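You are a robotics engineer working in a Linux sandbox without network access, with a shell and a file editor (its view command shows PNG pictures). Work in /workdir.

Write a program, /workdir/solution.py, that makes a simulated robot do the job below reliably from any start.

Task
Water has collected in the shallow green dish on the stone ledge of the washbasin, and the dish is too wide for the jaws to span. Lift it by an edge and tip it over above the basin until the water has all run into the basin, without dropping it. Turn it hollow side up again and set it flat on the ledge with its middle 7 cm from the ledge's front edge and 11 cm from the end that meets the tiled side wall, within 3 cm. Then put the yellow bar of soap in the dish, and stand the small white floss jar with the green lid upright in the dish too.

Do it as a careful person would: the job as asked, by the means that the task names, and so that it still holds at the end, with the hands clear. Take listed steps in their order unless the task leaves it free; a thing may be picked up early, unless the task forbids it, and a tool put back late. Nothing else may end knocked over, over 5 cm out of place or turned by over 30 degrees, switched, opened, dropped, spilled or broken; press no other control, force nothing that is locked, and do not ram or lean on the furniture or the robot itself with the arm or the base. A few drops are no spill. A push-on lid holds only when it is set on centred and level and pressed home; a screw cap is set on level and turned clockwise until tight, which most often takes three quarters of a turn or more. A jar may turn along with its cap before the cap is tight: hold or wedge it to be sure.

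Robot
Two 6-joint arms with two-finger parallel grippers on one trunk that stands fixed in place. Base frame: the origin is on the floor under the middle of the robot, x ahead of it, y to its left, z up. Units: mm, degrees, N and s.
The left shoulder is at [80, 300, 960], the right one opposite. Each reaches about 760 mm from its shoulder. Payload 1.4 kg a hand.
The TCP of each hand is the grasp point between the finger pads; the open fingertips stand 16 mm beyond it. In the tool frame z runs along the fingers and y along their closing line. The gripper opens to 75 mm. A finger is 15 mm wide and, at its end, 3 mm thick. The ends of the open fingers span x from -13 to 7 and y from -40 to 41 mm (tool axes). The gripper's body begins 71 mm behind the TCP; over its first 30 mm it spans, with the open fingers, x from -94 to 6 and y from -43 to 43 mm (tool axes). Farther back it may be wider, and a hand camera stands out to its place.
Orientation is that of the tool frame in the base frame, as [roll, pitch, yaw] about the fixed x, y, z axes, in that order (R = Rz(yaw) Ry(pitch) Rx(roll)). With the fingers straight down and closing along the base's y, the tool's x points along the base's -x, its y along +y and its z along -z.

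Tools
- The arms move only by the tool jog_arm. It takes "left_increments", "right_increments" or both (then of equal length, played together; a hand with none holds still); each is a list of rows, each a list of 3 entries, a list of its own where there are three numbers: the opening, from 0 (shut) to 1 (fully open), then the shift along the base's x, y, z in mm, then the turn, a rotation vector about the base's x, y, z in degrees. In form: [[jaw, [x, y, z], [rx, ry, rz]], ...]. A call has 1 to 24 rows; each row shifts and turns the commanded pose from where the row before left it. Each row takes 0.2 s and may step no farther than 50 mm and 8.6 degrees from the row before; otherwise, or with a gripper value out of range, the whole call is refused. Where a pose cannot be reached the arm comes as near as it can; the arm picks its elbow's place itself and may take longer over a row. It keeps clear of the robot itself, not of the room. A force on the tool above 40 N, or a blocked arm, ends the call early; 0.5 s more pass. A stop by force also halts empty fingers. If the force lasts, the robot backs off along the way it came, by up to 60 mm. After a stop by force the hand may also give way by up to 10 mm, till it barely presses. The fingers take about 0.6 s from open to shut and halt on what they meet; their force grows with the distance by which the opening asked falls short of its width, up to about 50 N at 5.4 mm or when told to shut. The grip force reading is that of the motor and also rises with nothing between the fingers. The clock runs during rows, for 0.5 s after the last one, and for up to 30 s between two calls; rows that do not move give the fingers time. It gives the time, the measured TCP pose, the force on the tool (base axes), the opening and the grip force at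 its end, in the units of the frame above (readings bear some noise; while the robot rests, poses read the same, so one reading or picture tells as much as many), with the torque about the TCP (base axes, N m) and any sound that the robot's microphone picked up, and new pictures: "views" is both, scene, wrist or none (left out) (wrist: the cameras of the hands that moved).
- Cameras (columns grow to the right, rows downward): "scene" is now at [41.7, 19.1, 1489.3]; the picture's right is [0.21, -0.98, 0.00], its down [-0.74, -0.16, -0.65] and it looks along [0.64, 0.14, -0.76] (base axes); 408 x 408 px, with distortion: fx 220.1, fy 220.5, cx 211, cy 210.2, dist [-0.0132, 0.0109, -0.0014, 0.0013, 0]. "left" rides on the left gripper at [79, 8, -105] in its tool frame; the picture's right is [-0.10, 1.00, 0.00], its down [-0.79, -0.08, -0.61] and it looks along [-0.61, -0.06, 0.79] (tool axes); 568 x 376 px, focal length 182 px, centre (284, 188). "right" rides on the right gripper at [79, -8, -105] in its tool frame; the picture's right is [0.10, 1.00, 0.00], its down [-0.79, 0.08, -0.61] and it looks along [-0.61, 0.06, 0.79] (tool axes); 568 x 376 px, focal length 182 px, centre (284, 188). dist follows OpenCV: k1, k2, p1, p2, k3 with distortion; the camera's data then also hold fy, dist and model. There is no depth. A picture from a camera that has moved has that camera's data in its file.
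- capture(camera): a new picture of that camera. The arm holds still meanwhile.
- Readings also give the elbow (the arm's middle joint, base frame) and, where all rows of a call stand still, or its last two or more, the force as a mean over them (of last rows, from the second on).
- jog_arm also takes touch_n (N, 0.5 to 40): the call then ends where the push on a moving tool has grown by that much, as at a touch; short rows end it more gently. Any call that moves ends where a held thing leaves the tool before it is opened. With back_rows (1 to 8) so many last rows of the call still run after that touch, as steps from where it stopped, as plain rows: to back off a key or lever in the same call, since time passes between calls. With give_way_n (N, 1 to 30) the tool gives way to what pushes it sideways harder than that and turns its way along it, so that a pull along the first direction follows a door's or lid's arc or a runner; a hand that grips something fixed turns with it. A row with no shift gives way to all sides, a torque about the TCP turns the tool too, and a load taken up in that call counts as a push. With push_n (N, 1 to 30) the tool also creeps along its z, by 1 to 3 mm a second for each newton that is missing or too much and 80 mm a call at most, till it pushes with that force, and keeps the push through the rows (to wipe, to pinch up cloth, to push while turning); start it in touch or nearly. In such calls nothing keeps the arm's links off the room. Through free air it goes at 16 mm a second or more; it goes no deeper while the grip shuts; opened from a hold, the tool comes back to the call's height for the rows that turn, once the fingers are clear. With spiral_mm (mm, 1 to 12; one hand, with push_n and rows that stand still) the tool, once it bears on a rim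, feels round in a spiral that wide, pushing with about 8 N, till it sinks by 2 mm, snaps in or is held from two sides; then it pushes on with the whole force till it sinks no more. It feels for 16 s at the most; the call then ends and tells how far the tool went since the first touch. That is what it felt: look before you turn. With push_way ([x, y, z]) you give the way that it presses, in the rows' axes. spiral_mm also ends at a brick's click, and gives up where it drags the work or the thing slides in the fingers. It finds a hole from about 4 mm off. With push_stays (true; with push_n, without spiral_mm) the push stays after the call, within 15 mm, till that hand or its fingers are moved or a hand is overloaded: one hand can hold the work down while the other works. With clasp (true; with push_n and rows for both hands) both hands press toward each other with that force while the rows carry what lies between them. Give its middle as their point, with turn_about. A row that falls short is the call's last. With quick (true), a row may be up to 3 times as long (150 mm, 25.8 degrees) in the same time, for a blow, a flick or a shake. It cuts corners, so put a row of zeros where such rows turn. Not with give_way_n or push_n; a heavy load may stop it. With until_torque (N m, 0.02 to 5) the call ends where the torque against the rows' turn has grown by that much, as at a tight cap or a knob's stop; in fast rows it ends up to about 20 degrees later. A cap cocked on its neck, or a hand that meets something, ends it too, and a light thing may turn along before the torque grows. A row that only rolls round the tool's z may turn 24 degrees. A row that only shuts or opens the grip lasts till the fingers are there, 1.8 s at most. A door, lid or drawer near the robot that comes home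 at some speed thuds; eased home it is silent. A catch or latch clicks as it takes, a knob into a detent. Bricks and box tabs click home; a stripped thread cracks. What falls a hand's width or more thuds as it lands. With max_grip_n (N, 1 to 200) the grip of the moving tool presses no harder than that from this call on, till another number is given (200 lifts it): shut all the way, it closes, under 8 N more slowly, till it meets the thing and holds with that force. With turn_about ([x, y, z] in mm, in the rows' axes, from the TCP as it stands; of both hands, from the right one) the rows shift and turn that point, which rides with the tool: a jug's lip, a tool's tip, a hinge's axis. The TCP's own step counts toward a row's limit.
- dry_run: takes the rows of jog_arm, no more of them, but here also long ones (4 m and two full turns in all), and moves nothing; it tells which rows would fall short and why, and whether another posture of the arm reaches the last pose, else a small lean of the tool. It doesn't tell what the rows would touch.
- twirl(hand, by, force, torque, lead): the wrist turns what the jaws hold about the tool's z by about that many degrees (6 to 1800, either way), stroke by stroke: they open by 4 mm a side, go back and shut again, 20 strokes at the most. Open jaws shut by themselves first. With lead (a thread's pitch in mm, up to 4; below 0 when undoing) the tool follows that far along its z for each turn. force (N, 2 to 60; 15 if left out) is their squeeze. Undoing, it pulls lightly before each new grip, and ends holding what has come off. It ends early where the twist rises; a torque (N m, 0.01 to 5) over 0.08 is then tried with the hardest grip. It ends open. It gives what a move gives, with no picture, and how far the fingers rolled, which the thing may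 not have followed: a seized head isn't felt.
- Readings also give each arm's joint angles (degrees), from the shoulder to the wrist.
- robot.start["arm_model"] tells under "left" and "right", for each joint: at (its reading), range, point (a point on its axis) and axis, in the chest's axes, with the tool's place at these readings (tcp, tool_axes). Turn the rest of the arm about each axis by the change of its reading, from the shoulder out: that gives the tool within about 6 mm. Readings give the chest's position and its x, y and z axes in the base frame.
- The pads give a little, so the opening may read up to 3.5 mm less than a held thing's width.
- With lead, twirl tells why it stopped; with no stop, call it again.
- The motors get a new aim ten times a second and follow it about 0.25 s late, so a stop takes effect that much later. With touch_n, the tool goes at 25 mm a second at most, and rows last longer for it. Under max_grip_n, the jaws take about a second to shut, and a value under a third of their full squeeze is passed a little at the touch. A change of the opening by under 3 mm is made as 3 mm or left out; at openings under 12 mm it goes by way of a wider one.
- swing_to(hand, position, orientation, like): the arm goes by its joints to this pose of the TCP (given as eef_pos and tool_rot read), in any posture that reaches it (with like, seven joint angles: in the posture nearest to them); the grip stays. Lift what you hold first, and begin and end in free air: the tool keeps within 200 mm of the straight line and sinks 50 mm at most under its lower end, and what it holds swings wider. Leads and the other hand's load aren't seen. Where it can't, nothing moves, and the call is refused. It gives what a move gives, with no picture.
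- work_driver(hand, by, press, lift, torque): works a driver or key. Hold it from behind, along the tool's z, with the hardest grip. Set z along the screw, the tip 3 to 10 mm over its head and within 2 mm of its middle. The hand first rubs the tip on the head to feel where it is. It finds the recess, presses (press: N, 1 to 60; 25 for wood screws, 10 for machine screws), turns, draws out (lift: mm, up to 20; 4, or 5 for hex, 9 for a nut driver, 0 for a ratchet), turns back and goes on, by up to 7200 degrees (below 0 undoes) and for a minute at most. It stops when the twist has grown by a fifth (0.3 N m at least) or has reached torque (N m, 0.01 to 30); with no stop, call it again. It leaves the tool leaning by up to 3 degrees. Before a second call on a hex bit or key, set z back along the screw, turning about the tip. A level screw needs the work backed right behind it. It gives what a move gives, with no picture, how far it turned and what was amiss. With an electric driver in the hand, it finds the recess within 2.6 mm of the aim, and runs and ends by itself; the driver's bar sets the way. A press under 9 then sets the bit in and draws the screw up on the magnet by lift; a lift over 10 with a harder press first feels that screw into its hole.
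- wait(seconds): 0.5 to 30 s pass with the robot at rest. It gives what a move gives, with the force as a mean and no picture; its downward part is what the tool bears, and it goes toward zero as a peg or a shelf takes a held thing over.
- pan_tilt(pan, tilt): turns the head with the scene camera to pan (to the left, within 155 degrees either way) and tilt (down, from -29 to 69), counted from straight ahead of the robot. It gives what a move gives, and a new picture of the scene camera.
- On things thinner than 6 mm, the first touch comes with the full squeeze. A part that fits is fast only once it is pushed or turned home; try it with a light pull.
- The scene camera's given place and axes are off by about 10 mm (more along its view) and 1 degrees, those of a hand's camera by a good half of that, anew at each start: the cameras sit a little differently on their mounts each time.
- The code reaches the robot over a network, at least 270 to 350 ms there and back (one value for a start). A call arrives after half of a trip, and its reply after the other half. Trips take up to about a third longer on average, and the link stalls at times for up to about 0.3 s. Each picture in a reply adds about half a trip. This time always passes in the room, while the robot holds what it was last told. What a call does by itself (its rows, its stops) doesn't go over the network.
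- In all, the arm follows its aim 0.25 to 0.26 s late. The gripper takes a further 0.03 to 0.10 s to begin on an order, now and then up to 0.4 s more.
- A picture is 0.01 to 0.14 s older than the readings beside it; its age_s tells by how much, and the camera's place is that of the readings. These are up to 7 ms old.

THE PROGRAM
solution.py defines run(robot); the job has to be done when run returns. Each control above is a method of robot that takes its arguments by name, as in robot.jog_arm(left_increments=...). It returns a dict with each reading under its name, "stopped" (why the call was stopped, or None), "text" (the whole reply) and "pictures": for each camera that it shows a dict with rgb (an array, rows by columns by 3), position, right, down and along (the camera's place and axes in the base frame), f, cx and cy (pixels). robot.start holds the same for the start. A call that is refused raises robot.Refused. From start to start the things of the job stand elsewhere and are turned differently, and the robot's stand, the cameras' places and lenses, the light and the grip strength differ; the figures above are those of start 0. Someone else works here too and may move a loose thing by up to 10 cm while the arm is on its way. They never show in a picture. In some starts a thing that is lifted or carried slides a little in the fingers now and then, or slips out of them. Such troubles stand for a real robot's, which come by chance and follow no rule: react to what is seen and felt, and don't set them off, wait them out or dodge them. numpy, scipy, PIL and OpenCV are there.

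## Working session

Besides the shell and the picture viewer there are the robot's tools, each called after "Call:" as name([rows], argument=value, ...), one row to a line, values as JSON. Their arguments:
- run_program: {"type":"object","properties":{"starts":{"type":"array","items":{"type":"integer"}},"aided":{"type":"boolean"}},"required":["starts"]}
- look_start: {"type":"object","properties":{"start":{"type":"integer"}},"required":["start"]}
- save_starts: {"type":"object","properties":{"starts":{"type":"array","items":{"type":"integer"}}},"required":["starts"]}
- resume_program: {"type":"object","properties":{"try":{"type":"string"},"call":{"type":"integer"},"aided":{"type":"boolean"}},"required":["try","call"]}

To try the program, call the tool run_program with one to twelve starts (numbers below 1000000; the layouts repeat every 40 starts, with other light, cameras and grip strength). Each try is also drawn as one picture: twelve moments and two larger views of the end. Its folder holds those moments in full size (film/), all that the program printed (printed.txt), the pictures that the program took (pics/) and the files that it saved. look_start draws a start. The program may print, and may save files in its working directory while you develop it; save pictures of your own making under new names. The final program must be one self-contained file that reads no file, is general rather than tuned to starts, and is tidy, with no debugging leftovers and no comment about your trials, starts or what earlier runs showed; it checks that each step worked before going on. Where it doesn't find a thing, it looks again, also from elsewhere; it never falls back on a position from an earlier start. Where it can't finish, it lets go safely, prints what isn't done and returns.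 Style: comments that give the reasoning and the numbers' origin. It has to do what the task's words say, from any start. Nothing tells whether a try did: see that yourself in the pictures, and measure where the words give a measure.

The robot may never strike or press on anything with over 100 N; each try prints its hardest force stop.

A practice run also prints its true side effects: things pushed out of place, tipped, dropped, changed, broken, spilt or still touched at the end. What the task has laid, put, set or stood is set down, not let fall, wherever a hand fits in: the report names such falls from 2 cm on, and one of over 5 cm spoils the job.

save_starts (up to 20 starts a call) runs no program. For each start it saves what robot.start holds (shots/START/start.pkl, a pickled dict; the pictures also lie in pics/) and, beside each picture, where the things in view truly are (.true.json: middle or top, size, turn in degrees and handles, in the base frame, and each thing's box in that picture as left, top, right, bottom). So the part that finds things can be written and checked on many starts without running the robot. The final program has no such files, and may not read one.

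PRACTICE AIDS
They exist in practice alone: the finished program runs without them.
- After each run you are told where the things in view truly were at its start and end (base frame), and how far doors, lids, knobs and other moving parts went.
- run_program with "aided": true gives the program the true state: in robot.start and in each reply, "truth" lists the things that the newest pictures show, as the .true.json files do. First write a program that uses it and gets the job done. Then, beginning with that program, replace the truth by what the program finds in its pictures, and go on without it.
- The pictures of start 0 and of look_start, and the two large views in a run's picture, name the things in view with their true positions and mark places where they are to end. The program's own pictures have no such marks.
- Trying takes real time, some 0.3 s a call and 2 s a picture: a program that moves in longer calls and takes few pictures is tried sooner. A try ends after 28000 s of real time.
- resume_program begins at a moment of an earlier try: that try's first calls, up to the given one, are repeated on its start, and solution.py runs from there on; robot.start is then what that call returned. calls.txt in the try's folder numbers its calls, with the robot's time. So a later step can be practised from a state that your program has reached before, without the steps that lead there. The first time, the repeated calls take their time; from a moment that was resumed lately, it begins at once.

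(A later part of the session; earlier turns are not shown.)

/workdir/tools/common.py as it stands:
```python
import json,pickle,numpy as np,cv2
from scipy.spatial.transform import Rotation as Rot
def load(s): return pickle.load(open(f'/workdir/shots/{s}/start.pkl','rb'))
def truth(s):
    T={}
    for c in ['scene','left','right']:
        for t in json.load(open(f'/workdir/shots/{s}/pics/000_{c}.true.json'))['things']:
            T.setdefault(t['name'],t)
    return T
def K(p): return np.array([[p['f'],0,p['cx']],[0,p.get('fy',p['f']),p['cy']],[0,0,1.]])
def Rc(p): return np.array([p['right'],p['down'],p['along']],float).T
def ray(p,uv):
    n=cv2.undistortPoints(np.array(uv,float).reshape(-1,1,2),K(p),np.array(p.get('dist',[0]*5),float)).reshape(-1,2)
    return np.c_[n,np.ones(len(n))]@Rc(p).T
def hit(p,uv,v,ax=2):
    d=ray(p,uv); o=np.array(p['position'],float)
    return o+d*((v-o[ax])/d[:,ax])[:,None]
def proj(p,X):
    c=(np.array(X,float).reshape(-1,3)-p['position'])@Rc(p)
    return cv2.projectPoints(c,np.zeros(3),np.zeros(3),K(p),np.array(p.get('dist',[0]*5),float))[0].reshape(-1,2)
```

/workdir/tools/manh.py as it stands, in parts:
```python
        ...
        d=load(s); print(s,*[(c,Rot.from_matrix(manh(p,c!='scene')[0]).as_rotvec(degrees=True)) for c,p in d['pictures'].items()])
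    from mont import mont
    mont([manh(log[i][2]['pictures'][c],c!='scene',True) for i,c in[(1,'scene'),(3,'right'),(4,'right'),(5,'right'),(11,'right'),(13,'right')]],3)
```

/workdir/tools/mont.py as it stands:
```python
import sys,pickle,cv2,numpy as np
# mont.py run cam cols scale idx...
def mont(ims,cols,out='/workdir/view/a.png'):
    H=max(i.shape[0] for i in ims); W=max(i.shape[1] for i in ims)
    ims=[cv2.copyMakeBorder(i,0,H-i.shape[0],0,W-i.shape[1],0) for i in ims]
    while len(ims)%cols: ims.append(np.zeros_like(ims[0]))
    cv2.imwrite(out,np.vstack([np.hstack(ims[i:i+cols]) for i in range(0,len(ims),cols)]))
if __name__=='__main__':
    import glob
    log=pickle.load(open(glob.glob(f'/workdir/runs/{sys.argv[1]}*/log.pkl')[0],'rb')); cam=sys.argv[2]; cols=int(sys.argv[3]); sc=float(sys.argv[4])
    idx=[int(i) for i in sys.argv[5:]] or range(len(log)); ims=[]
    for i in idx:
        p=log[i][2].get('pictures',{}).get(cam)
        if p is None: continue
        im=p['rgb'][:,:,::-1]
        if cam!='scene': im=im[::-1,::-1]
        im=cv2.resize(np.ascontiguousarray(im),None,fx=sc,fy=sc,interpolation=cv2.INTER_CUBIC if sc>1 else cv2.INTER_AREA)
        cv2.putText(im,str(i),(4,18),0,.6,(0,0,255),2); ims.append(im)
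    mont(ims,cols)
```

View /workdir/view/a.png

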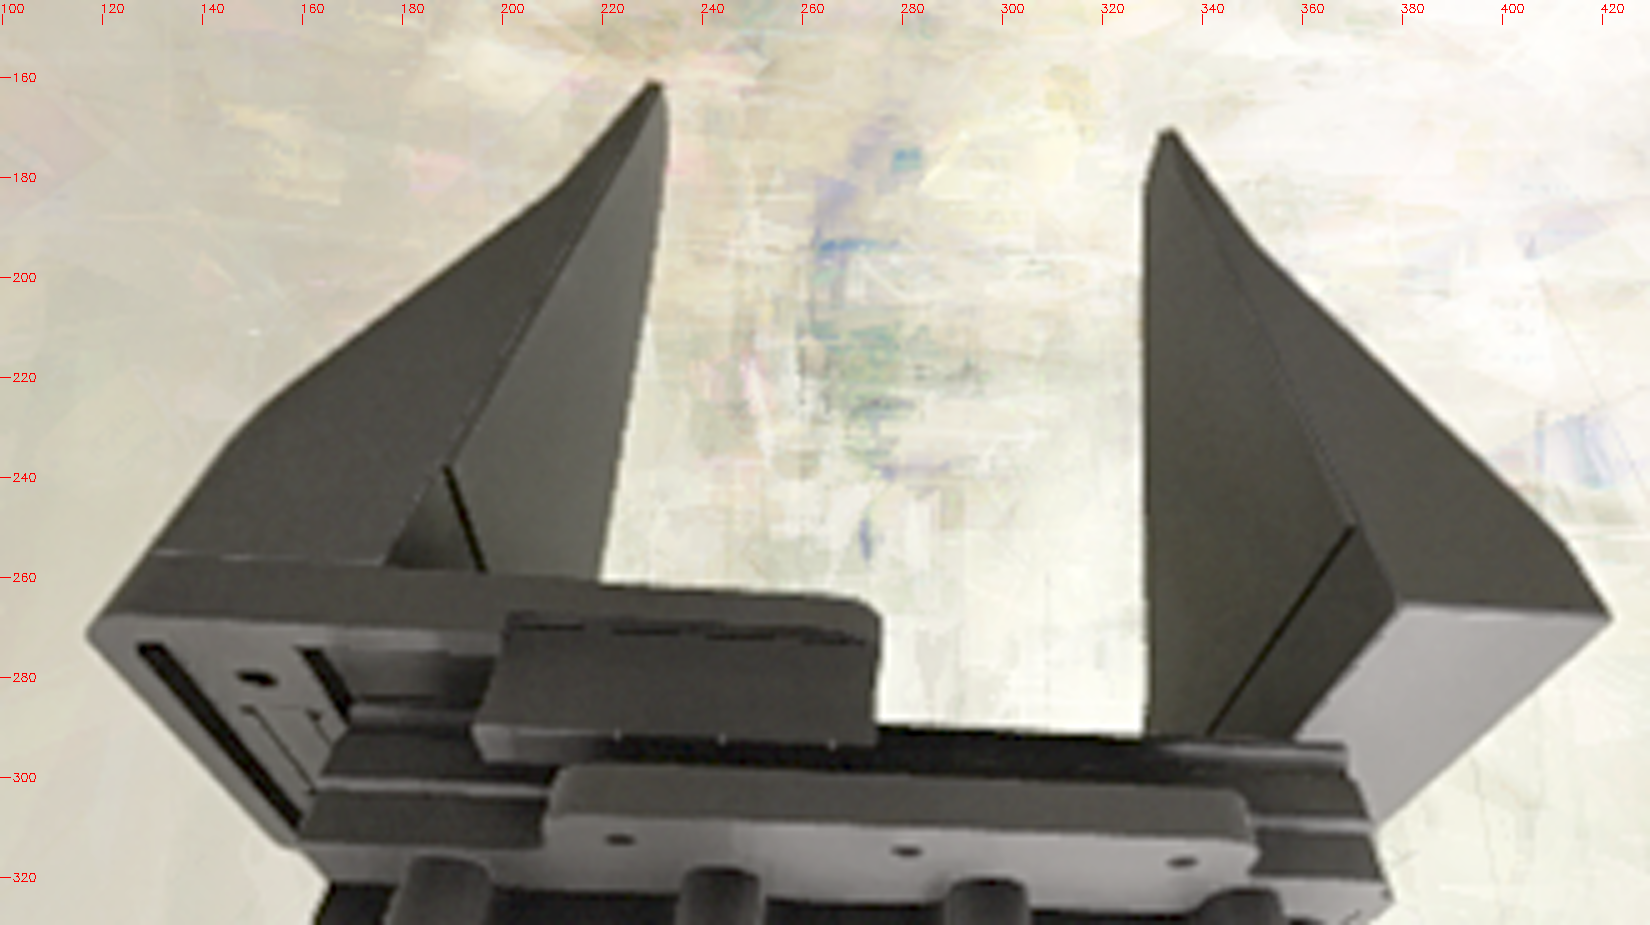

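```bash
cd /workdir; cat > tools/fingers.py <<'E'
import sys; sys.path.insert(0,'/workdir/tools')
from common import *
from scipy.optimize import least_squares
from scipy.ndimage import map_coordinates
np.set_printoptions(precision=1,suppress=True,linewidth=160)
def nominal(r,h):
    p=r['pictures'][h]; R=Rot.from_euler('xyz',r[h+'_tool_rot'],degrees=True).as_matrix()
    return R.T@Rc(p),R.T@(p['position']-r[h+'_eef_pos'])
NOM={}
for h in('right','left'):
    L=[nominal(load(s),h) for s in range(40)]
    NOM[h]=(Rot.from_matrix(np.array([l[0] for l in L])).mean().as_matrix(),np.mean([l[1] for l in L],0))
F=181.5;C=np.array([284.,188.])-float(sys.argv[1])
def pr(h,m,X):
    R,p=NOM[h]; R=Rot.from_rotvec(m[:3],degrees=True).as_matrix()@R; c=(X-p-m[3:])@R
    return c[:,:2]/c[:,2:]*F+C
def back(uv,ax,v):
    R,p=NOM['right']; p=p+[-2,0,1.5]; d=R@np.r_[(np.array(uv)-C)/F,1]; return p+d*(v-p[ax])/d[ax]
A=[back((219.5,258),1,-37.5),back((233,171),1,-37.5),back((232,161.5),0,7),back((229,161),0,7),back((211,182),0,7),back((149,229),0,7),back((117,271.5),0,7)]
A.append(back((155,313),2,A[-1][2]))
B=[back((328.5,285),1,37.5),back((328.5,183),1,37.5),back((331,171),0,7),back((334.5,170),0,7),back((351,194),0,7),back((411,251),0,7),back((421.5,268),0,7)]
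B.append(back((378,307),2,B[-1][2]))
V0=np.array(A+B); side=np.r_[[-1]*8,[1]*8]
def samples(V):
    S=[]
    for o,sg in((0,-1),(8,1)):
        for k in range(7):
            n=[14,2,1,4,12,5,8][k]
            for t in (np.arange(n)+.5)/n: S.append((o+k,t,sg))
    return np.array(S)
S=samples(V0); I=S[:,0].astype(int); T=S[:,1:2]
def geom(h,m,V,w):
    W=V+np.outer(side,[0,(w-75)/2,0]); X=W[I]*(1-T)+W[I+1]*T
    u=pr(h,m,X); P=pr(h,m,W); t=P[I+1]-P[I]; t/=np.linalg.norm(t,axis=1)[:,None]
    return u,np.c_[t[:,1],-t[:,0]]*S[:,2:3]
def search(g,u,n,reach):
    s=np.arange(-reach-1,reach+1.01,.5); P=u[:,None]+n[:,None]*s[:,None]
    v=map_coordinates(g,[P[...,1],P[...,0]],order=1,mode='nearest'); d=v[:,4:]-v[:,:-4]; s=s[2:-2]
    k=np.argmax(d*np.exp(-(s/reach)**2*.5),1).clip(1,len(s)-2); i=np.arange(len(u))
    a,b,c=d[i,k-1],d[i,k],d[i,k+1]
    return s[k]+.5*np.clip((a-c)/(2*(a-2*b+c)-1e-9),-1,1),b
def track(h,g,V,w,m=None):
    lg=np.log(np.clip(g,45,150))*60
    sched=[20,14,9,6,4,3,2,2] if m is None else [2.5,2]
    m=np.zeros(6) if m is None else m
    for reach in sched:
        u,n=geom(h,m,V,w); s,b=search(lg if reach>3 else g,u,n,reach); ok=b>12; e=u+n*s[:,None]
        f=lambda m:np.r_[((geom(h,m,V,w)[0]-e)*n).sum(1)[ok]/max(.4,reach/6),m[:3]/.6,m[3:]/5]
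        m=least_squares(f,m,loss='soft_l1').x
    return m,e,ok,np.median(abs(((geom(h,m,V,w)[0]-e)*n).sum(1)[ok]))
gray=lambda rgb:cv2.GaussianBlur(rgb.astype(np.float32).mean(2),(0,0),.6)
D=[]
for s in range(40):
    r=load(s)
    for h in('right','left'): D.append([h,gray(r['pictures'][h]['rgb']),r[h+'_gripper_width'],len(D)])
k=80
for s in [6,13,2,11,10]:
    log=pickle.load(open(f'/workdir/runs/005_start{s}/log.pkl','rb'))
    D.append(['right',gray(np.percentile([r['pictures']['right']['rgb'] for n,_,r in log[3:19]],70,axis=0)),75.,2*s])
    D.append(['right',gray(log[19][2]['pictures']['right']['rgb']),log[19][2]['right_gripper_width'],2*s])
V=V0.copy(); M=[track(h,g,V,w)[0] for h,g,w,_ in D[:80]]
for it in range(5):
    E=[track(h,g,V,w,M[j]) for h,g,w,j in D]
    good=[i for i,e in enumerate(E) if e[3]<(1 if it<1 else .35) and e[2].sum()>50]
    def f(x):
        V=x[:48].reshape(16,3); M=x[48:].reshape(80,6); r=[]
        for i in good:
            h,g,w,j=D[i]; u,n=geom(h,M[j],V,w); r.append(((u-E[i][1])*n).sum(1)*E[i][2]/.3)
        r.append((M/[.6,.6,.6,5,5,5]).ravel()); r.append((V-V0).ravel()/8); r.append((V[[0,1,2,8,9,10],1]-side[[0,1,2,8,9,10]]*37.5)/.5)
        return np.concatenate(r)
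    from scipy.sparse import lil_matrix
    x=np.r_[V.ravel(),np.ravel(M)]; sp=lil_matrix((len(f(x)),len(x)),dtype=int); n=len(S)
    for a,i in enumerate(good): sp[a*n:(a+1)*n,:48]=1; sp[a*n:(a+1)*n,48+6*D[i][3]:54+6*D[i][3]]=1
    o=len(good)*n
    for a in range(480): sp[o+a,48+a]=1
    sp[o+480:,:48]=1
    from scipy.optimize._numdiff import approx_derivative,group_columns
    sp=sp.tocsr(); gr=group_columns(sp)
    for _ in range(4):
        r=f(x); J=approx_derivative(f,x,sparsity=(sp,gr),method='2-point',abs_step=1e-4).toarray(); w=np.ones(len(r)); w[:o]=1/(1+r[:o]**2)
        x=x-np.linalg.solve(J.T@(J*w[:,None]),J.T@(w*r))
    V=x[:48].reshape(16,3); M=list(x[48:].reshape(80,6))
    for j in range(80):
        if j not in good: M[j]=track(D[j][0],D[j][1],V,D[j][2])[0]
    print(it,len(good),np.median([e[3] for e in E]))
print(V.round(1).tolist()); M=np.array(M); g=[i for i in good if i<80]
for h,o in(('right',0),('left',1)): gg=[i for i in g if i%2==o]; print(h,M[gg].mean(0),M[gg].std(0),abs(M[gg]).max(0))
print(NOM['right'][0].round(4).tolist(),NOM['right'][1]); print([(s,M[2*s]) for s in[0,6,13,2,11,10]])
E
time python3 tools/fingers.py 0.5
```

```text
0 90 0.3297913098757237
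1 64 0.21440867074775377
2 71 0.17866552974395067
3 69 0.1710230317273525
4 70 0.169275429339265
[[-27.0, -38.7, -27.4], [1.2, -37.1, 2.2], [12.8, -36.7, 1.5], [8.9, -40.6, 12.5], [5.6, -47.7, -12.3], [5.5, -63.5, -49.1], [4.8, -64.2, -68.9], [-34.1, -65.2, -68.2], [-53.4, 39.3, -26.8], [-13.3, 37.5, 21.5], [5.6, 37.1, 16.1], [2.3, 40.6, 11.0], [6.0, 42.7, -15.2], [5.5, 59.3, -53.1], [3.9, 61.0, -60.5], [-37.3, 59.5, -61.4]]
right [-0.1  0.1 -0.1 -0.  -3.5  0.9] [0.4 0.3 0.6 4.7 2.5 5.6] [ 0.8  0.8  2.  11.9 10.  12.2]
left [ 0.4 -0.1  0.4  0.2  0.  -1.8] [0.4 0.4 0.7 4.  3.5 2.9] [ 1.3  1.   1.6  8.4 12.3  7.2]
[[0.0976, -0.787, -0.6092], [0.9952, 0.0771, 0.0598], [-0.0, -0.6122, 0.7907]] [  79.1   -7.8 -105.3]
[(0, array([ 0. , -0.2, -0.7,  3.9, -0.3,  1.8])), (6, array([-0.3, -0.3, -0.8, -3. , -3.1,  2.9])), (13, array([-0.2,  0.2,  0.3, -1.8, -3.5,  7.8])), (2, array([-0.1, -0. ,  0. , -3.8, -4.8, -1.1])), (11, array([-0.5, -0. , -1.1, -4.6,  1.1, -0.4])), (10, array([-0.4,  0. , -0.3, -4.7, -2.7,  8.2]))]
real	0m25.215s
user	0m26.882s
sys	0m0.594s
```

```bash
cd /workdir; python3 - <<'E'
import re
s=open('tools/fingers.py').read()
s=s.replace("r.append((V-V0).ravel()/8);","r.append((V-V0).ravel()/8); r.append((V[:6]*[1,-1,1]-V[8:14])[1:].ravel()/.2); r.append((V[[2,3,10,11]]-[[6,-37.5,16],[6,-40,16],[6,37.5,16],[6,40,16]]).ravel()/1.5);")
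s=s.replace("(1 if it<1 else .35)","(1 if it<2 else .35)").replace("range(5):","range(7):").replace("if j not in good: M[j]","if j not in good or it<3: M[j]")
s+='''
from mont import mont
ims=[]
for i in [i for i in range(80) if i not in good][:8]+[0,2,82,83]:
    h,g,w,j=D[i]; im=cv2.cvtColor((255*(g/255)**.6).astype(np.uint8),cv2.COLOR_GRAY2BGR); im=cv2.resize(im,None,fx=1.3,fy=1.3)
    for u in geom(h,M[j],V,w)[0]: cv2.circle(im,tuple(np.int32((u+.5)*1.3)),1,(0,0,255),-1)
    ims.append(im[180:440,110:630])
mont(ims,3)
'''
open('tools/fingers.py','w').write(s)
E
python3 tools/fingers.py 0.5
```

```text
0 90 0.3297913098757237
1 87 0.23497693369393163
2 64 0.2181244792702438
3 62 0.17564171930586725
4 65 0.17390231589182897
5 67 0.17345416824821241
6 68 0.16647021664732167
[[-39.4, -38.6, -28.6], [-6.9, -37.6, 13.6], [6.1, -37.8, 15.4], [6.0, -40.9, 12.7], [5.9, -45.2, -11.3], [6.8, -60.6, -50.4], [3.8, -62.8, -68.8], [-34.3, -62.7, -68.8], [-43.9, 39.5, -27.6], [-7.3, 37.4, 13.9], [6.1, 37.9, 15.3], [5.8, 40.7, 12.6], [5.8, 45.0, -11.5], [6.7, 61.0, -51.5], [9.7, 59.3, -63.5], [-37.1, 61.5, -62.3]]
right [-0.   0.1 -0.2  0.6 -0.9  0.6] [0.3 0.3 0.3 4.8 3.4 5.7] [ 0.9  0.9  1.2 12.1  9.5 12.3]
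left [ 0.4 -0.2  0.6 -0.8  3.4  2.5] [0.4 0.4 0.4 4.  3.5 3.2] [ 1.4  1.   1.2  8.1 10.8 11. ]
[[0.0976, -0.787, -0.6092], [0.9952, 0.0771, 0.0598], [-0.0, -0.6122, 0.7907]] [  79.1   -7.8 -105.3]
[(0, array([ 0.3, -0.1, -0.4,  4.8,  3.4,  1. ])), (6, array([ 0. , -0.3, -0.5, -2. ,  0.6,  2.3])), (13, array([-0.1,  0.3,  0.5, -0.8, -0.3,  7. ])), (2, array([ 0.2, -0.1,  0. , -2.7, -1.7, -1.6])), (11, array([ 0.3, -0.2,  0. , -3.4,  6.9, -0.5])), (10, array([-0.4,  0.1, -0.2, -3.6,  0.3,  7.5]))]
```

View /workdir/view/a.png

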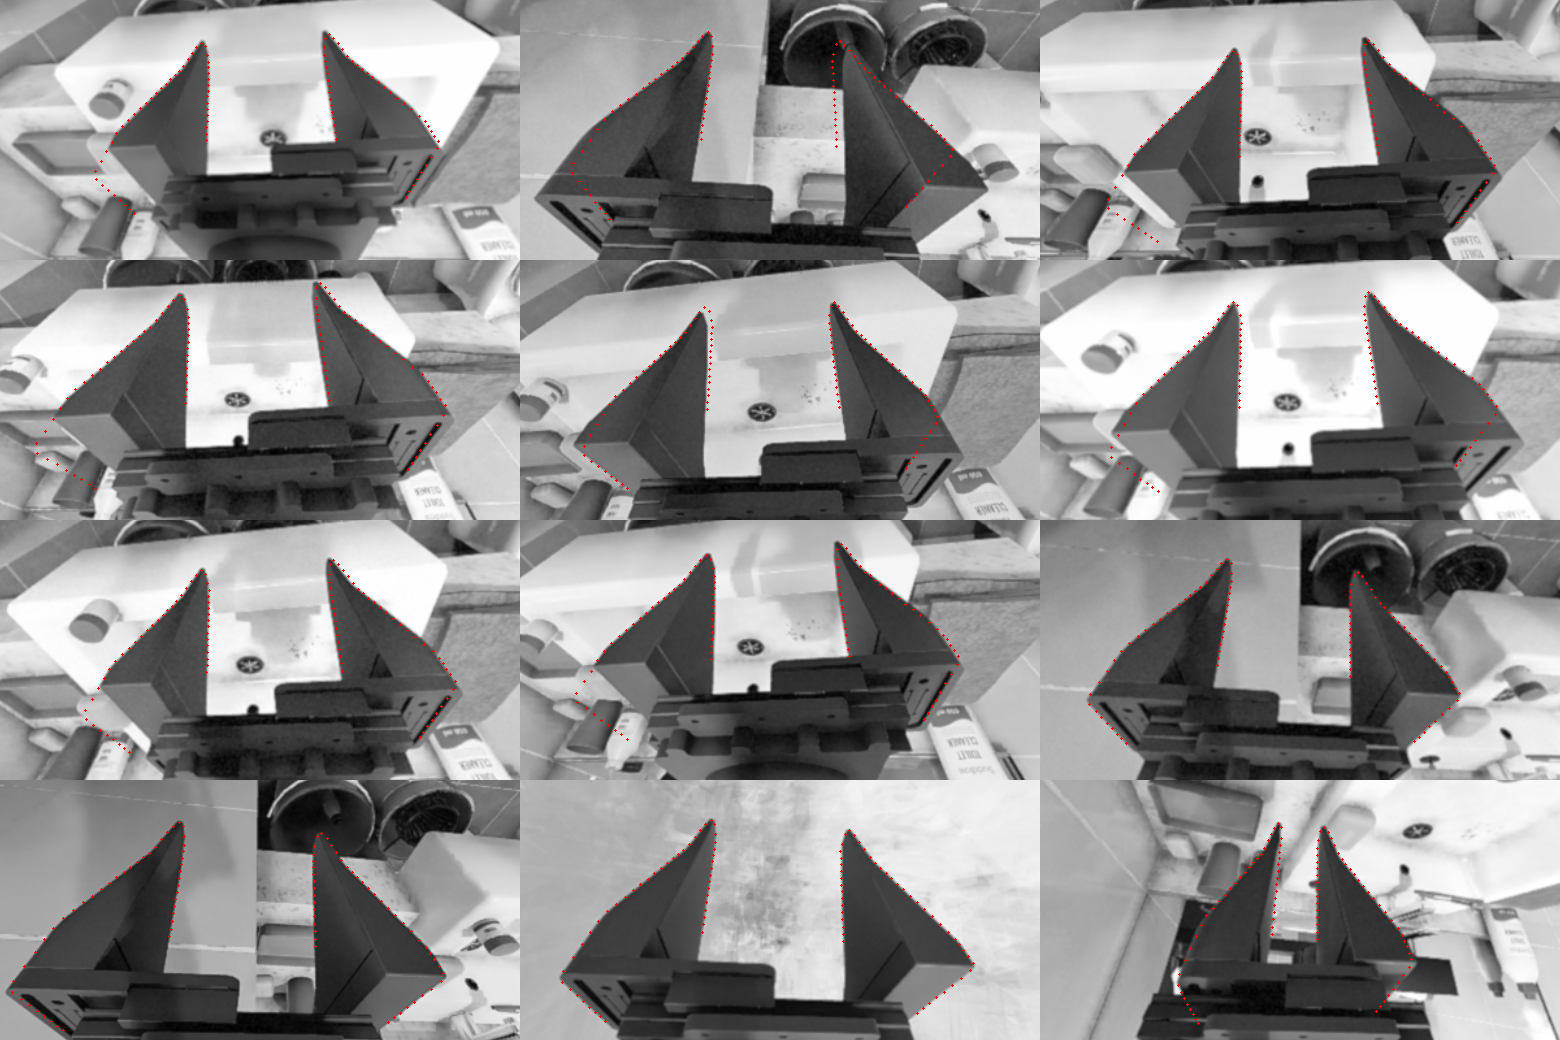

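```bash
cd /workdir; python3 - <<'E'
s=open('tools/fingers.py').read()
s=s.replace("for h in('right','left'): D.append([h,gray(r['pictures'][h]['rgb']),r[h+'_gripper_width'],len(D)])","for h in('right','left'): D.append(['right',gray(r['pictures'][h]['rgb'][:,::(1 if h=='right' else -1)]),r[h+'_gripper_width'],len(D)])")
s=s.replace("""    sched=[20,14,9,6,4,3,2,2] if m is None else [2.5,2]
    m=np.zeros(6) if m is None else m
""","""    sched=[6,4,3,2,2] if m is None else [2.5,2]
    if m is None:
        u0,n=geom(h,np.zeros(6),V,w); W=V+np.outer(side,[0,(w-75)/2,0]); X=W[I]*(1-T)+W[I+1]*T
        G=np.stack(np.meshgrid(*[np.arange(-16,16.1,2)]*3),-1).reshape(-1,3)
        R,p=NOM[h]; c=(X[None]-p-G[:,None])@R; u=c[...,:2]/c[...,2:]*F+C
        b=cv2.GaussianBlur(lg,(0,0),1.5); at=lambda P:map_coordinates(b,[P[...,1],P[...,0]],order=1,mode='nearest')
        m=np.r_[0,0,0,G[np.argmax((at(u+3*n)-at(u-3*n)).sum(1))]]
""")
s=s.replace("r.append((V-V0).ravel()/8);","r.append((V-V0).ravel()/8); r.append((V[[4,5,6,12,13,14],0]-6)/.5);")
open('tools/fingers.py','w').write(s)
E
python3 tools/fingers.py 0.5
```

```text
0 90 0.23479680460299598
1 90 0.13007783922256527
2 89 0.11315564329472759
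3 89 0.10405489265519594
4 89 0.10564642986789075
5 90 0.10621758601465059
6 89 0.10445097444845963
[[-37.4, -39.1, -22.2], [-6.8, -37.9, 14.1], [4.2, -38.1, 15.0], [6.1, -40.2, 15.4], [6.4, -44.9, -12.5], [6.5, -60.8, -51.0], [4.2, -62.5, -69.9], [-34.2, -63.1, -69.7], [-46.7, 39.2, -33.7], [-7.0, 37.4, 14.2], [4.2, 37.7, 15.1], [5.9, 39.9, 15.3], [6.3, 44.6, -12.6], [6.3, 62.3, -53.7], [6.5, 62.5, -62.4], [-37.3, 61.9, -62.8]]
right [ 0.2 -0.  -0.   0.7 -0.1  0.2] [0.3 0.3 0.3 5.  3.  6. ] [ 1.2  0.8  0.8 12.7  8.4 13.2]
left [ 0.1  0.1  0.1  0.2 -0.5  0.2] [0.3 0.3 0.4 4.1 4.2 5.1] [ 0.8  0.8  0.9  8.7  8.7 12.5]
[[0.0976, -0.787, -0.6092], [0.9952, 0.0771, 0.0598], [-0.0, -0.6122, 0.7907]] [  79.1   -7.8 -105.3]
[(0, array([ 0.6, -0.3,  0. ,  5.2,  4.7,  0.4])), (6, array([ 0.2, -0.4, -0.4, -1.8,  1. ,  1.6])), (13, array([ 0.1,  0.1,  0.5, -0.6,  0. ,  6.5])), (2, array([ 0.4, -0.2,  0.2, -2.5, -1.1, -2.4])), (11, array([ 0.4, -0.4,  0.1, -3.1,  7.4, -1.1])), (10, array([-0.1, -0.1, -0.2, -3.4,  0.7,  6.9]))]
```

```bash
cd /workdir; cat > dev/p1_base.py <<'E'
import itertools

import cv2
import numpy as np
from scipy.ndimage import map_coordinates
from scipy.optimize import least_squares
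from scipy.spatial.transform import Rotation

X, Y, Z = np.eye(3)


def turn(vector):
    """Rotation matrix of a rotation vector in degrees."""
    return Rotation.from_rotvec(vector, degrees=True).as_matrix()


def turn_vector(matrix):
    return Rotation.from_matrix(matrix).as_rotvec(degrees=True)


def unit(v):
    return v / (np.linalg.norm(v, axis=-1, keepdims=True) + 1e-12)


def angle_between(a, b):
    return float(np.degrees(np.arccos(np.clip(unit(a) @ unit(b), -1, 1))))


class Pose:
    """A rigid frame: origin p and axes R (as columns)."""

    def __init__(self, p=(0, 0, 0), R=None):
        self.p = np.array(p, float)
        self.R = np.eye(3) if R is None else np.array(R, float)

    def __matmul__(self, other):
        return Pose(self.p + self.R @ other.p, self.R @ other.R)

    def __call__(self, points):
        return np.asarray(points, float) @ self.R.T + self.p

    def inverse(self):
        return Pose(-self.R.T @ self.p, self.R.T)

    def moved(self, shift=(0, 0, 0), rotation=(0, 0, 0)):
        """Shifted, and turned about its own origin, along the outer frame's axes."""
        return Pose(self.p + shift, turn(rotation) @ self.R)

    def toward(self, other, share):
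        return self.moved((other.p - self.p) * share, turn_vector(other.R @ self.R.T) * share)

    @property
    def yaw(self):
        return float(np.degrees(np.arctan2(-self.R[0, 1], self.R[1, 1])))

    @property
    def lean(self):
        return angle_between(self.R[:, 2], Z)


E
cat > dev/p2_see.py <<'E'
def rounded_box(half_x, half_y, corner, rings):
    """Points on a box with round corners; rings are (height, inset) pairs."""
    points = []
    for (z, inset), quarter in itertools.product(rings, range(4)):
        a = np.radians(quarter * 90 + np.linspace(0, 90, 7))
        middle = np.array([half_x - corner, half_y - corner]) * np.sign([np.cos(a[3]), np.sin(a[3])])
        points.append(np.c_[middle + (corner - inset) * np.c_[np.cos(a), np.sin(a)], np.full(7, z)])
    return np.vstack(points)


# The coloured part of each thing in its own frame (origin in the middle of its foot).
SHAPE = {
    "dish": rounded_box(55, 80, 12, [(0, 1.5), (2, 0), (24, 0), (25, 1)]),
    "soap": rounded_box(40, 26, 10, [(0, 8), (2.3, 2.3), (8, 0), (18, 0), (23.7, 2.3), (26, 8)]),
    "jar": rounded_box(16.5, 16.5, 16.5, [(26, 0), (35, 0), (36, 1)]),
}
# Hue range (degrees), least saturation and least brightness, after white balance.
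COLOUR = {"dish": (143, 186, 0.42, 0.07), "soap": (38, 63, 0.62, 0.30), "jar": (100, 143, 0.40, 0.15)}
# Mixes of red, green and blue that fall off sharply at each thing's outline.
CONTRAST = {"dish": (-1, 0.6, 0.4), "soap": (0.5, 0.5, -1), "jar": (-0.6, 1, -0.4)}


class View:
    """One picture as from a pinhole camera, with that camera's pose."""

    def __init__(self, picture):
        self.f = float(picture["f"])
        self.centre = np.array([picture["cx"], picture["cy"]]) - 0.5
        rgb = np.asarray(picture["rgb"])
        if "dist" in picture:
            lens = np.array([[self.f, 0, self.centre[0]], [0, picture.get("fy", self.f), self.centre[1]], [0, 0, 1]])
            ideal = np.array([[self.f, 0, self.centre[0]], [0, self.f, self.centre[1]], [0, 0, 1]])
            maps = cv2.initUndistortRectifyMap(lens, np.array(picture["dist"], float), None, ideal,
                                               rgb.shape[1::-1], cv2.CV_32FC1)
            rgb = cv2.remap(rgb, *maps, cv2.INTER_CUBIC, borderMode=cv2.BORDER_REPLICATE)
        self.rgb = cv2.GaussianBlur(rgb.astype(np.float32), (0, 0), 0.6)
        self.grey = self.rgb.mean(2)
        # The basin is white, so the bright, pale, unclipped pixels tell the colour cast.
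        top = self.rgb.max(2)
        pale = (top < 250) & (self.rgb.min(2) > 0.72 * top)
        if pale.sum() > 500:
            white = np.median(self.rgb[pale & (top >= np.percentile(top[pale], 85))], axis=0)
            self.rgb *= white.mean() / white
        self.hsv = cv2.cvtColor(self.rgb / 255, cv2.COLOR_RGB2HSV)
        axes = np.array([picture["right"], picture["down"], picture["along"]], float).T
        self.pose = Pose(picture["position"], Rotation.from_matrix(axes).as_matrix())
        self.hidden = np.zeros(self.grey.shape, np.uint8)

    def project(self, points, pose=None):
        pose = pose or self.pose
        local = (points - pose.p) @ pose.R
        return local[..., :2] / np.maximum(local[..., 2:], 5) * self.f + self.centre

    def rays(self, pixels):
        flat = (np.atleast_2d(pixels) - self.centre) / self.f
        return unit(np.c_[flat, np.ones(len(flat))]) @ self.pose.R.T

    def on_level(self, pixels, z):
        rays = self.rays(pixels)
        return self.pose.p + rays * ((z - self.pose.p[2]) / np.minimum(rays[:, 2:], -0.02))

    def clear_at(self, pixels):
        """Which pixels lie inside the picture and off the robot's own hand."""
        return sample(1 - self.hidden.astype(np.float32), pixels, "constant") > 0.99

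    def mask(self, name):
        low, high, saturation, brightness = COLOUR[name]
        h, s, v = cv2.split(self.hsv)
        return ((h > low) & (h < high) & (s > saturation) & (v > brightness)).astype(np.uint8)


def sample(image, pixels, outside="nearest"):
    return map_coordinates(image, [pixels[..., 1], pixels[..., 0]], order=1, mode=outside)


def steepest_rise(image, pixels, normals, reach):
    """Along each normal, where the image rises most steeply (sub-pixel), and by how much."""
    steps = np.arange(-reach - 1.5, reach + 1.51, 0.5)
    profile = sample(image, pixels[:, None] + normals[:, None] * steps[:, None])
    rise, steps = profile[:, 4:] - profile[:, :-4], steps[2:-2]
    k = np.argmax(rise * np.exp(-0.5 * (steps / reach) ** 2), axis=1).clip(1, len(steps) - 2)
    a, b, c = (rise[np.arange(len(k)), k + d] for d in (-1, 0, 1))
    offset = steps[k] + 0.5 * np.clip((a - c) / np.minimum(2 * (a - 2 * b + c), -1e-6), -1, 1)
    return pixels + normals * offset[:, None], b


def hull_sides(pixels):
    """Corners and outward normals of the convex hull of picture points."""
    corners = pixels[cv2.convexHull(pixels.astype(np.float32), returnPoints=False)[:, 0]]
    along = unit(np.roll(corners, -1, axis=0) - corners)
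    return corners, np.c_[along[:, 1], -along[:, 0]]


def beyond_hull(points, pixels):
    """Signed distance (px) by which each point lies outside the hull of the pixels."""
    corners, normals = hull_sides(pixels)
    return (points @ normals.T - (corners * normals).sum(1)).max(1)


def outline(view, name, blob):
    """Sub-pixel points of a coloured blob's true outline.

    All three things are convex, so dents in the blob, and stretches along the
    hand or the picture's border, belong to something in front and are left out.
    """
    contours = cv2.findContours(blob, cv2.RETR_EXTERNAL, cv2.CHAIN_APPROX_NONE)[0]
    points = np.vstack(contours)[:, 0].astype(float)
    corners, normals = hull_sides(points)
    outside = points @ normals.T - (corners * normals).sum(1)
    normals = normals[outside.argmax(1)]
    keep = (outside.max(1) > -2) & view.clear_at(points + 3 * normals) & view.clear_at(points)
    step = max(1, keep.sum() // 120)
    points, normals = points[keep][::step], normals[keep][::step]
    if len(points) < 6:
        return np.zeros((0, 2))
    points, rise = steepest_rise(-view.rgb @ CONTRAST[name], points + 0.5 * normals, normals, 2)
    return points[rise > 0.3 * np.median(rise)]


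def straight_lines(view):
    """Ends of the straight edges in a picture, and their lengths (px)."""
    detector = cv2.createLineSegmentDetector(cv2.LSD_REFINE_STD, 1.0, 0.6, 1.2)
    found = detector.detect(cv2.GaussianBlur(view.grey, (0, 0), 0.55).astype(np.uint8))[0]
    ends = np.zeros((0, 2, 2)) if found is None else found.reshape(-1, 2, 2).astype(float)
    lengths = np.linalg.norm(ends[:, 0] - ends[:, 1], axis=1)
    keep = (lengths > 14) & view.clear_at(ends.mean(1))
    return ends[keep], lengths[keep]


def square_up(view, doubt):
    """The turn that makes the picture's lines run along the room's three axes.

    Tiles, mirror, shelf and basin are all square to the room, so their edges give
    a camera's true attitude. Returns the rotation vector and its information matrix.
    """
    ends, lengths = straight_lines(view)
    a, b = view.rays(ends[:, 0]), view.rays(ends[:, 1])
    planes, middles = unit(np.cross(a, b)), unit(a + b)
    noise = np.hypot(0.25, 86 / lengths ** 1.5)  # degrees; a short line's direction is less sure
    rows = np.arange(len(ends))

    def misfit(vector):
        R = turn(vector)
        n, spread = planes @ R.T, np.sqrt(1.000001 - (middles @ R.T) ** 2)
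        axis = np.argmin(np.abs(n / spread), axis=1)
        spread = spread[rows, axis]
        return np.degrees(n[rows, axis] / spread), np.cross(n, np.eye(3)[axis]) / spread[:, None], spread > 0.3

    results = []
    # Several first guesses, because stray lines make shallow false minima.
    for vector in np.vstack([np.zeros(3), 0.7 * doubt * np.eye(3), -0.7 * doubt * np.eye(3)]):
        for width in np.geomspace(max(doubt, 0.6), 0.4, 10):
            error, slope, useful = misfit(vector)
            weight = useful / noise ** 2 / (1 + error ** 2 / (width ** 2 + (14 / lengths) ** 2)) ** 2
            information = slope.T @ (slope * weight[:, None])
            vector = vector - np.linalg.solve(information + np.eye(3) / doubt ** 2,
                                              slope.T @ (weight * error) + vector / doubt ** 2)
        error, _, useful = misfit(vector)
        support = (useful * lengths * np.exp(-0.5 * (error / (0.2 + noise)) ** 2)).sum()
        results.append((support, vector, information))
    return max(results, key=lambda r: r[0])[1:]


# Outline of the open fingers as the hand camera sees it (tool frame), each from the
# far edge of the pad, over the tip and down the back to the finger's root.
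FINGERS = np.array([
    [[-37.4, -39.1, -22.2], [-6.8, -37.9, 14.1], [4.2, -38.1, 15.0], [6.1, -40.2, 15.4],
     [6.4, -44.9, -12.5], [6.5, -60.8, -51.0], [4.2, -62.5, -69.9], [-34.2, -63.1, -69.7]],
    [[-46.7, 39.2, -33.7], [-7.0, 37.4, 14.2], [4.2, 37.7, 15.1], [5.9, 39.9, 15.3],
     [6.3, 44.6, -12.6], [6.3, 62.3, -53.7], [6.5, 62.5, -62.4], [-37.3, 61.9, -62.8]]])
JAW_SPAN = 75.0
# The right hand camera's nominal place on the tool.
MOUNT = Pose([79.1, -7.8, -105.3], Rotation.from_matrix(
    [[0.0976, -0.787, -0.6092], [0.9952, 0.0771, 0.0598], [0, -0.6122, 0.7907]]).as_matrix())


def fingers_at(opening):
    return FINGERS + np.array([-1, 1])[:, None, None] * Y * (opening - JAW_SPAN) / 2


def find_mount(views):
    """Where the hand camera truly sits, from the open fingers' outline.

    The fingers stay put and dark while the background changes, so the brightest
    value of each pixel over a few pictures shows them cleanly. Returns the mount
    and the median misfit (px).
    """
    view, grey = views[0], np.max([v.grey for v in views], axis=0)
    sides = [(f, k, t) for f in (0, 1) for k, n in enumerate((14, 2, 1, 4, 12, 5, 8)) for t in (np.arange(n) + .5) / n]
    finger, k, t = (np.array(column) for column in zip(*sides))
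    along = FINGERS[finger, k + 1] - FINGERS[finger, k]
    points = FINGERS[finger, k] + along * t[:, None]
    tangent = unit(view.project(points + 0.01 * along, MOUNT) - view.project(points, MOUNT))
    normals = np.c_[tangent[:, 1], -tangent[:, 0]] * (2 * finger[:, None] - 1)
    shifts = np.array(list(itertools.product(np.arange(-18, 19, 2.0), repeat=3)))
    pixels = view.project(points - shifts[:, None], MOUNT)
    soft = cv2.GaussianBlur(np.log(np.clip(grey, 45, 150)), (0, 0), 1.5)
    score = (sample(soft, pixels + 3 * normals) - sample(soft, pixels - 3 * normals)).sum(1)
    x = np.r_[shifts[score.argmax()], 0, 0, 0]
    for reach in (5, 3, 2, 2):
        edge, rise = steepest_rise(grey, view.project(points, MOUNT.moved(x[:3], x[3:])), normals, reach)

        def misfit(x):
            return ((view.project(points, MOUNT.moved(x[:3], x[3:])) - edge) * normals).sum(1)[rise > 12]
        x = least_squares(lambda x: np.r_[misfit(x) / 0.4, x[:3] / 5, x[3:] / 0.3], x, loss="soft_l1").x
    return MOUNT.moved(x[:3], x[3:]), float(np.median(np.abs(misfit(x))))


def hide_hand(view, mount, opening):
    """Marks the pixels that the fingers and the gripper's body cover."""
    body = np.array(list(itertools.product((-94, 6), (-44, 44), (-60, -100))), float)
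    for points in (*fingers_at(opening), body):
        pixels = view.project(points, mount)
        corners = cv2.convexHull(np.round(pixels).astype(np.int32)) if points is body else np.round(pixels)
        cv2.fillPoly(view.hidden, [corners.astype(np.int32)], 1)
    view.hidden = cv2.dilate(view.hidden, np.ones((5, 5), np.uint8))


E
cat > tools/armerr.py <<'E'
import sys,pickle,glob
exec(open('/workdir/dev/p1_base.py').read()+open('/workdir/dev/p2_see.py').read())
np.set_printoptions(precision=1,suppress=True,linewidth=170)
NAMES={'laundry tablet dish':'dish','laundry soap bar':'soap','floss jar':'jar'}
def true_things(tr):
    o={}
    for t in tr:
        if t['name'] in NAMES:
            n=NAMES[t['name']]; o[n]=Pose(t['centre'][:2]+[t['foot_top_z'][0]],turn(Z*(t['yaw']-(90 if n=='dish' else 0))))
    return o
def read(r): return Pose(r['right_eef_pos'],Rotation.from_euler('xyz',r['right_tool_rot'],degrees=True).as_matrix())
def study(run):
    log=pickle.load(open(run+'/log.pkl','rb')); T=true_things(log[0][2]['truth'])
    rs=[r for n,k,r in log if 'right' in r.get('pictures',{}) and 'right_eef_pos' in r]
    vs=[View(r['pictures']['right']) for r in rs]
    mount,e=find_mount(vs[:4]); out=[]
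    for r,v in zip(rs,vs):
        tool=v.pose@MOUNT.inverse(); v.pose=tool@mount; hide_hand(v,mount,r['right_gripper_width'])
        w,info=square_up(v,3.5); v.pose=v.pose.moved(rotation=w)
        obs={}
        for n in T:
            m=cv2.morphologyEx(v.mask(n),cv2.MORPH_CLOSE,np.ones((3,3))); c,lab=cv2.connectedComponents(m)
            loc=v.pose.inverse()(T[n](SHAPE[n]))
            if loc[:,2].min()<20: continue
            pm=np.zeros_like(m); cv2.fillConvexPoly(pm,cv2.convexHull(np.int32(v.project(T[n](SHAPE[n])))),1); pm=cv2.dilate(pm,np.ones((15,15)))
            ids=[i for i in range(1,c) if (lab==i).sum()>30 and pm[lab==i].mean()>.5]
            if n!='dish' and ids: ids=[max(ids,key=lambda i:(lab==i).sum())]
            if ids:
                o=outline(v,n,np.isin(lab,ids).astype(np.uint8))
                if len(o)>15: obs[n]=o
        if len(obs)<2: continue
        L=np.linalg.cholesky(info/4+np.eye(3)*1e-3).T
        f=lambda x:np.concatenate([beyond_hull(o,v.project(T[n](SHAPE[n]),v.pose.moved(x[:3],x[3:])))/2 for n,o in obs.items()]+[L@x[3:],x[:3]/50])
        x=least_squares(f,np.zeros(6),loss='soft_l1').x; x=least_squares(f,x,loss='cauchy',f_scale=.4).x
        v.pose=v.pose.moved(x[:3],x[3:]); true=v.pose@mount.inverse()
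        out.append(dict(q=np.array(r['right_joint angles']),tool=tool,true=true,obs=obs,view=v,T=T,x=x,fit={n:np.median(beyond_hull(o,v.project(T[n](SHAPE[n])))) for n,o in obs.items()},mad={n:np.median(abs(beyond_hull(o,v.project(T[n](SHAPE[n]))))) for n,o in obs.items()}))
    return out,mount,e
if __name__=='__main__':
  A={}
  for run in ['/workdir/runs/004_start0']+sorted(glob.glob('/workdir/runs/005*')):
    out,mount,e=study(run); A[run]=out; print(run,mount.p-MOUNT.p,round(e,2),{n:(round(float(np.mean([o['fit'][n] for o in out if n in o['fit']])),2),round(float(np.mean([o['mad'][n] for o in out if n in o['fit']])),2)) for n in SHAPE})
    if run[-2:] in('t6','13'):
      for o in out:
        d=o['tool'].inverse()@o['true']; print(o['q'][[0,1,3,4,5,6]],'dp',o['true'].p-o['tool'].p,'dR',turn_vector(o['true'].R@o['tool'].R.T),'tool',d.p,turn_vector(d.R),o['x'][3:])
  pickle.dump({k:[dict(q=o['q'],tool=(o['tool'].p,o['tool'].R),true=(o['true'].p,o['true'].R),obs=o['obs'],cam=(o['view'].pose.p,o['view'].pose.R),T={n:(t.p,t.R) for n,t in o['T'].items()}) for o in v] for k,v in A.items()},open('/workdir/tools/armerr.pkl','wb'))
E
time python3 tools/armerr.py
```

```text
/workdir/runs/004_start0 [5.4 4.9 0.5] 0.1 {'dish': (-0.5, 0.7), 'soap': (-0.74, 0.83), 'jar': (-0.05, 0.28)}
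/workdir/runs/005_start10 [-3.3  0.9  7. ] 0.14 {'dish': (-0.65, 0.8), 'soap': (-1.3, 1.35), 'jar': (-0.15, 0.31)}
/workdir/runs/005_start11 [-3.2  7.4 -1.2] 0.13 {'dish': (-0.54, 0.59), 'soap': (-0.64, 0.73), 'jar': (0.04, 0.28)}
/workdir/runs/005_start13 [-0.5 -0.3  6.5] 0.12 {'dish': (-0.46, 0.58), 'soap': (-0.66, 0.75), 'jar': (-0.16, 0.28)}
[  0.1   7.8 118.3  53.2  90.3  -0.3] dp [-4.5 -6.5  3.3] dR [-1.8  3.2 -3. ] tool [ 4.5 -6.5 -3.3] [1.9 3.3 2.9] [ 0.1 -0.   0. ]
[23.5 15.4 97.9 56.5 92.1 13.2] dp [ -6.4   0.  -16.6] dR [-1.   0.3 -5.1] tool [ 9.2  1.1 15.2] [1.8 0.5 4.8] [ 1.8 -2.1 -1.6]
[29.9 52.  39.6 78.1 91.9 10.5] dp [ -4.5 -10.8  -7.9] dR [-1.7  0.9 -4.1] tool [ 9.2 -8.7  6.3] [2.  1.4 3.8] [ 1.6 -1.5 -0.6]
[21.5 44.2 62.5 60.3 95.3 20.4] dp [ -7.   11.7 -12.1] dR [-2.8  0.7 -6.7] tool [ 9.6 11.9 10. ] [4.3 0.8 5.8] [-0.4 -2.  -3.4]
[20.2 43.2 66.5 42.  97.4 13.3] dp [ -7.1 -10.8 -12.4] dR [ 1.   1.3 -2.6] tool [ 13.1 -10.1   6.9] [0.3 1.3 2.8] [ 2.1 -1.5  0.8]
[ 21.5  47.9  72.1  16.6 105.   15.5] dp [ -3.   -9.2 -11.5] dR [ 0.9  2.2 -3. ] tool [10.3 -9.2  5.9] [1.6 2.2 2.8] [ 1.  -1.   0.4]
[ 19.9  48.4  78.    9.5 104.1  14.4] dp [ -4.2  -5.8 -12.2] dR [ 1.   2.3 -3.1] tool [11.6 -5.8  5.5] [1.6 2.3 2.8] [ 1.3 -0.9 -0. ]
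[19.2 44.8 93.9 -7.6 97.2  6.1] dp [  2.9  -9.  -13.5] dR [ 0.2  3.5 -0.6] tool [ 9.4 -9.3  9.8] [-0.   3.4  1. ] [ 0.2 -0.2  2.2]
[ 14.8  33.3 104.5  -6.8  83.8  27.7] dp [ -3.4  -6.  -18.1] dR [ 1.9  2.9 -3. ] tool [ 12.2 -13.    7.7] [1.3 1.4 4.2] [ 1.9 -1.5  0. ]
[ 29.2  42.1  84.2  17.2 126.9   6.8] dp [ -3.  -11.2  -9.2] dR [ 0.6  0.2 -2.8] tool [11.3 -6.5  7.1] [1.3 1.4 2.1] [ 1.2 -1.3 -0. ]
[25.9 43.3 66.8 34.2 90.6  0.8] dp [ -4.4  -2.2 -11. ] dR [-0.6  2.3 -4.7] tool [10.4 -0.1  6. ] [2.5 2.3 4. ] [ 0.8 -1.4 -1.1]
[28.5 52.6 59.6 17.9 92.6  2. ] dp [ -3.9 -10.6 -11.3] dR [ 0.7  2.9 -3.4] tool [13.8 -7.9  1.1] [1.4 2.3 3.6] [ 1.6 -1.  -0.1]
[38.2 45.6 65.  35.3 92.   2.4] dp [  1.2  -8.8 -11.3] dR [-0.9  2.  -3.7] tool [ 9.8 -7.8  7.1] [1.8 2.1 3.3] [ 1.5 -0.9 -0.1]
[ 42.7  46.   66.9  18.9  73.5 -14.5] dp [  3.9 -10.  -13.1] dR [-3.2  4.4 -3.1] tool [14.8 -7.8  2.8] [0.7 4.8 3.9] [0.1 0.3 0.7]
[ 31.7  42.5  86.2 -17.4  68.8  46.2] dp [  6.   -2.5 -12.7] dR [-0.2  5.9 -1.7] tool [  1.5 -12.9   5.7] [2.9 2.1 4.9] [0.8 0.3 1.1]
[29.4 39.6 62.7 52.7 95.9 13.2] dp [ -3.5  -6.3 -10.3] dR [-1.   1.2 -4.8] tool [ 8.9 -5.2  7.1] [2.7 1.4 4.1] [ 1.2 -1.4 -1. ]
[29.3 39.6 62.7 52.9 95.8 13. ] dp [ -3.9  -2.4 -10.8] dR [-1.6  1.  -5.2] tool [ 8.6 -1.3  7.9] [3.4 1.4 4.1] [ 0.8 -1.5 -1.4]
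/workdir/runs/005_start2 [-2.5 -1.4 -2.4] 0.15 {'dish': (-0.26, 0.47), 'soap': (-0.62, 0.67), 'jar': (0.06, 0.28)}
/workdir/runs/005_start6 [-1.6  1.1  1.7] 0.1 {'dish': (-0.4, 0.55), 'soap': (-0.61, 0.72), 'jar': (0.02, 0.25)}
[ -0.3   7.9 118.5  54.2  90.3  -0.4] dp [ -8.4 -13.2  -1.6] dR [ 1.1 -3.4 -4.2] tool [  8.4 -13.2   1.8] [-1.1 -3.4  4.2] [ 0.7 -0.   0. ]
[23.4 15.4 97.2 57.4 91.8 12.9] dp [-10.5  -6.2 -11.9] dR [ 5.1 -4.4 -4.1] tool [13.4 -4.3  9.7] [-3.4 -5.3  4.8] [ 2.9 -1.7 -0. ]
[34.1 63.5 18.3 88.9 92.5 14.6] dp [ 2.4  5.2 18.9] dR [ 7.1 -6.2 -4.2] tool [ -7.1   4.1 -18. ] [-3.9 -8.2  5. ] [ 2.5 -1.3 -0. ]
[25.9 44.4 59.9 61.2 96.5 25.3] dp [-9.8  5.1 -3.3] dR [ 4.2 -4.2 -4.9] tool [10.3  5.   0.5] [-2.7 -4.2  5.8] [ 1.6 -1.6 -1.3]
[24.7 44.3 63.9 43.2 99.6 17.9] dp [-9.1 -4.4 -1.1] dR [ 6.3 -4.1 -2.1] tool [ 8.7 -3.7 -3.8] [-4.1 -4.6  4.8] [ 2.6 -1.9  0.9]
[ 26.   49.8  68.2  19.  107.9  19.3] dp [-8.9 -2.2  6.2] dR [ 5.8 -3.5 -2.1] tool [  1.7  -2.2 -10.7] [-2.6 -3.5  5.6] [ 1.4 -1.4  0.2]
[ 24.5  50.2  74.8  11.5 107.2  18.3] dp [-8.7  0.4  5.5] dR [ 5.7 -3.7 -2.1] tool [  2.    0.4 -10.1] [-2.5 -3.7  5.6] [ 1.4 -1.4  0.3]
[ 24.   46.1  91.9  -6.7 101.   10. ] dp [-10.9   1.4   7.1] dR [ 5.1 -2.6 -2.3] tool [  1.4   3.2 -12.7] [-1.3 -3.4  5. ] [ 1.  -0.7 -0. ]
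[ 20.1  33.8 104.1  -7.4  88.2  31.8] dp [-11.8  -1.6   7.1] dR [ 5.2 -3.  -1.9] tool [  3.4   1.4 -13.3] [-3.4 -3.5  4. ] [ 1.3 -1.4 -0. ]
[ 33.6  45.1  79.1  21.7 129.4  11.6] dp [-11.1  -0.1  -0.2] dR [ 6.2 -5.1 -2.4] tool [ 8.  -0.2 -7.8] [-1.3 -3.6  7.4] [ 1.3 -1.5  0. ]
[30.3 45.4 63.1 35.6 93.1  4.9] dp [-10.7   3.8   4.9] dR [ 4.8 -2.4 -3.7] tool [ 3.7  7.9 -8.7] [-0.5 -4.2  5. ] [ 1.  -0.9 -0.9]
[32.5 56.  53.8 20.6 95.5  5.4] dp [-11.6  -2.8  10.9] dR [ 5.3 -0.8 -0.8] tool [ -0.8   2.4 -16. ] [-2.3 -2.9  3.9] [1.1 0.1 1.7]
[41.8 50.2 57.4 38.4 94.   5.9] dp [-10.4   3.4   4.7] dR [ 4.7 -1.4 -3.8] tool [ 2.8  8.8 -7.6] [-0.4 -3.9  4.8] [ 1.3 -0.7 -0.6]
[ 46.   51.8  56.5  22.5  75.7 -11.3] dp [-12.7   0.3   8.3] dR [ 3.   0.9 -1.9] tool [-3.  11.6 -9.3] [ 0.2 -2.4  2.8] [ 0.1 -0.1  0.7]
[ 36.   45.8  81.2 -16.6  72.8  48.6] dp [-16.4  -1.8  15.1] dR [4.7 0.8 0. ] tool [  4.   15.7 -15.4] [-3.4 -1.   3.1] [ 1.  -0.1  0.9]
[ 37.3  50.1  92.1 -53.8  87.8 100.2] dp [-20.2 -14.4  19.6] dR [ 7.  -0.   1.4] tool [  5.3  19.7 -24.2] [-4.2  2.   5.4] [ 2.4 -0.   0.8]
[33.7 43.7 56.  55.9 97.7 18. ] dp [-9.2 -0.1  2.1] dR [ 5.2 -2.9 -4. ] tool [ 7.2  2.2 -5.7] [-2.2 -4.2  5.5] [ 1.8 -1.  -0.3]
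[33.8 43.7 56.1 55.8 97.7 17.8] dp [-8.6 -1.9  3. ] dR [ 5.4 -2.6 -3.8] tool [ 6.7  0.4 -6.4] [-2.5 -3.9  5.3] [ 1.9 -0.9 -0. ]
real	0m18.281s
user	0m15.297s
sys	0m1.743s
```

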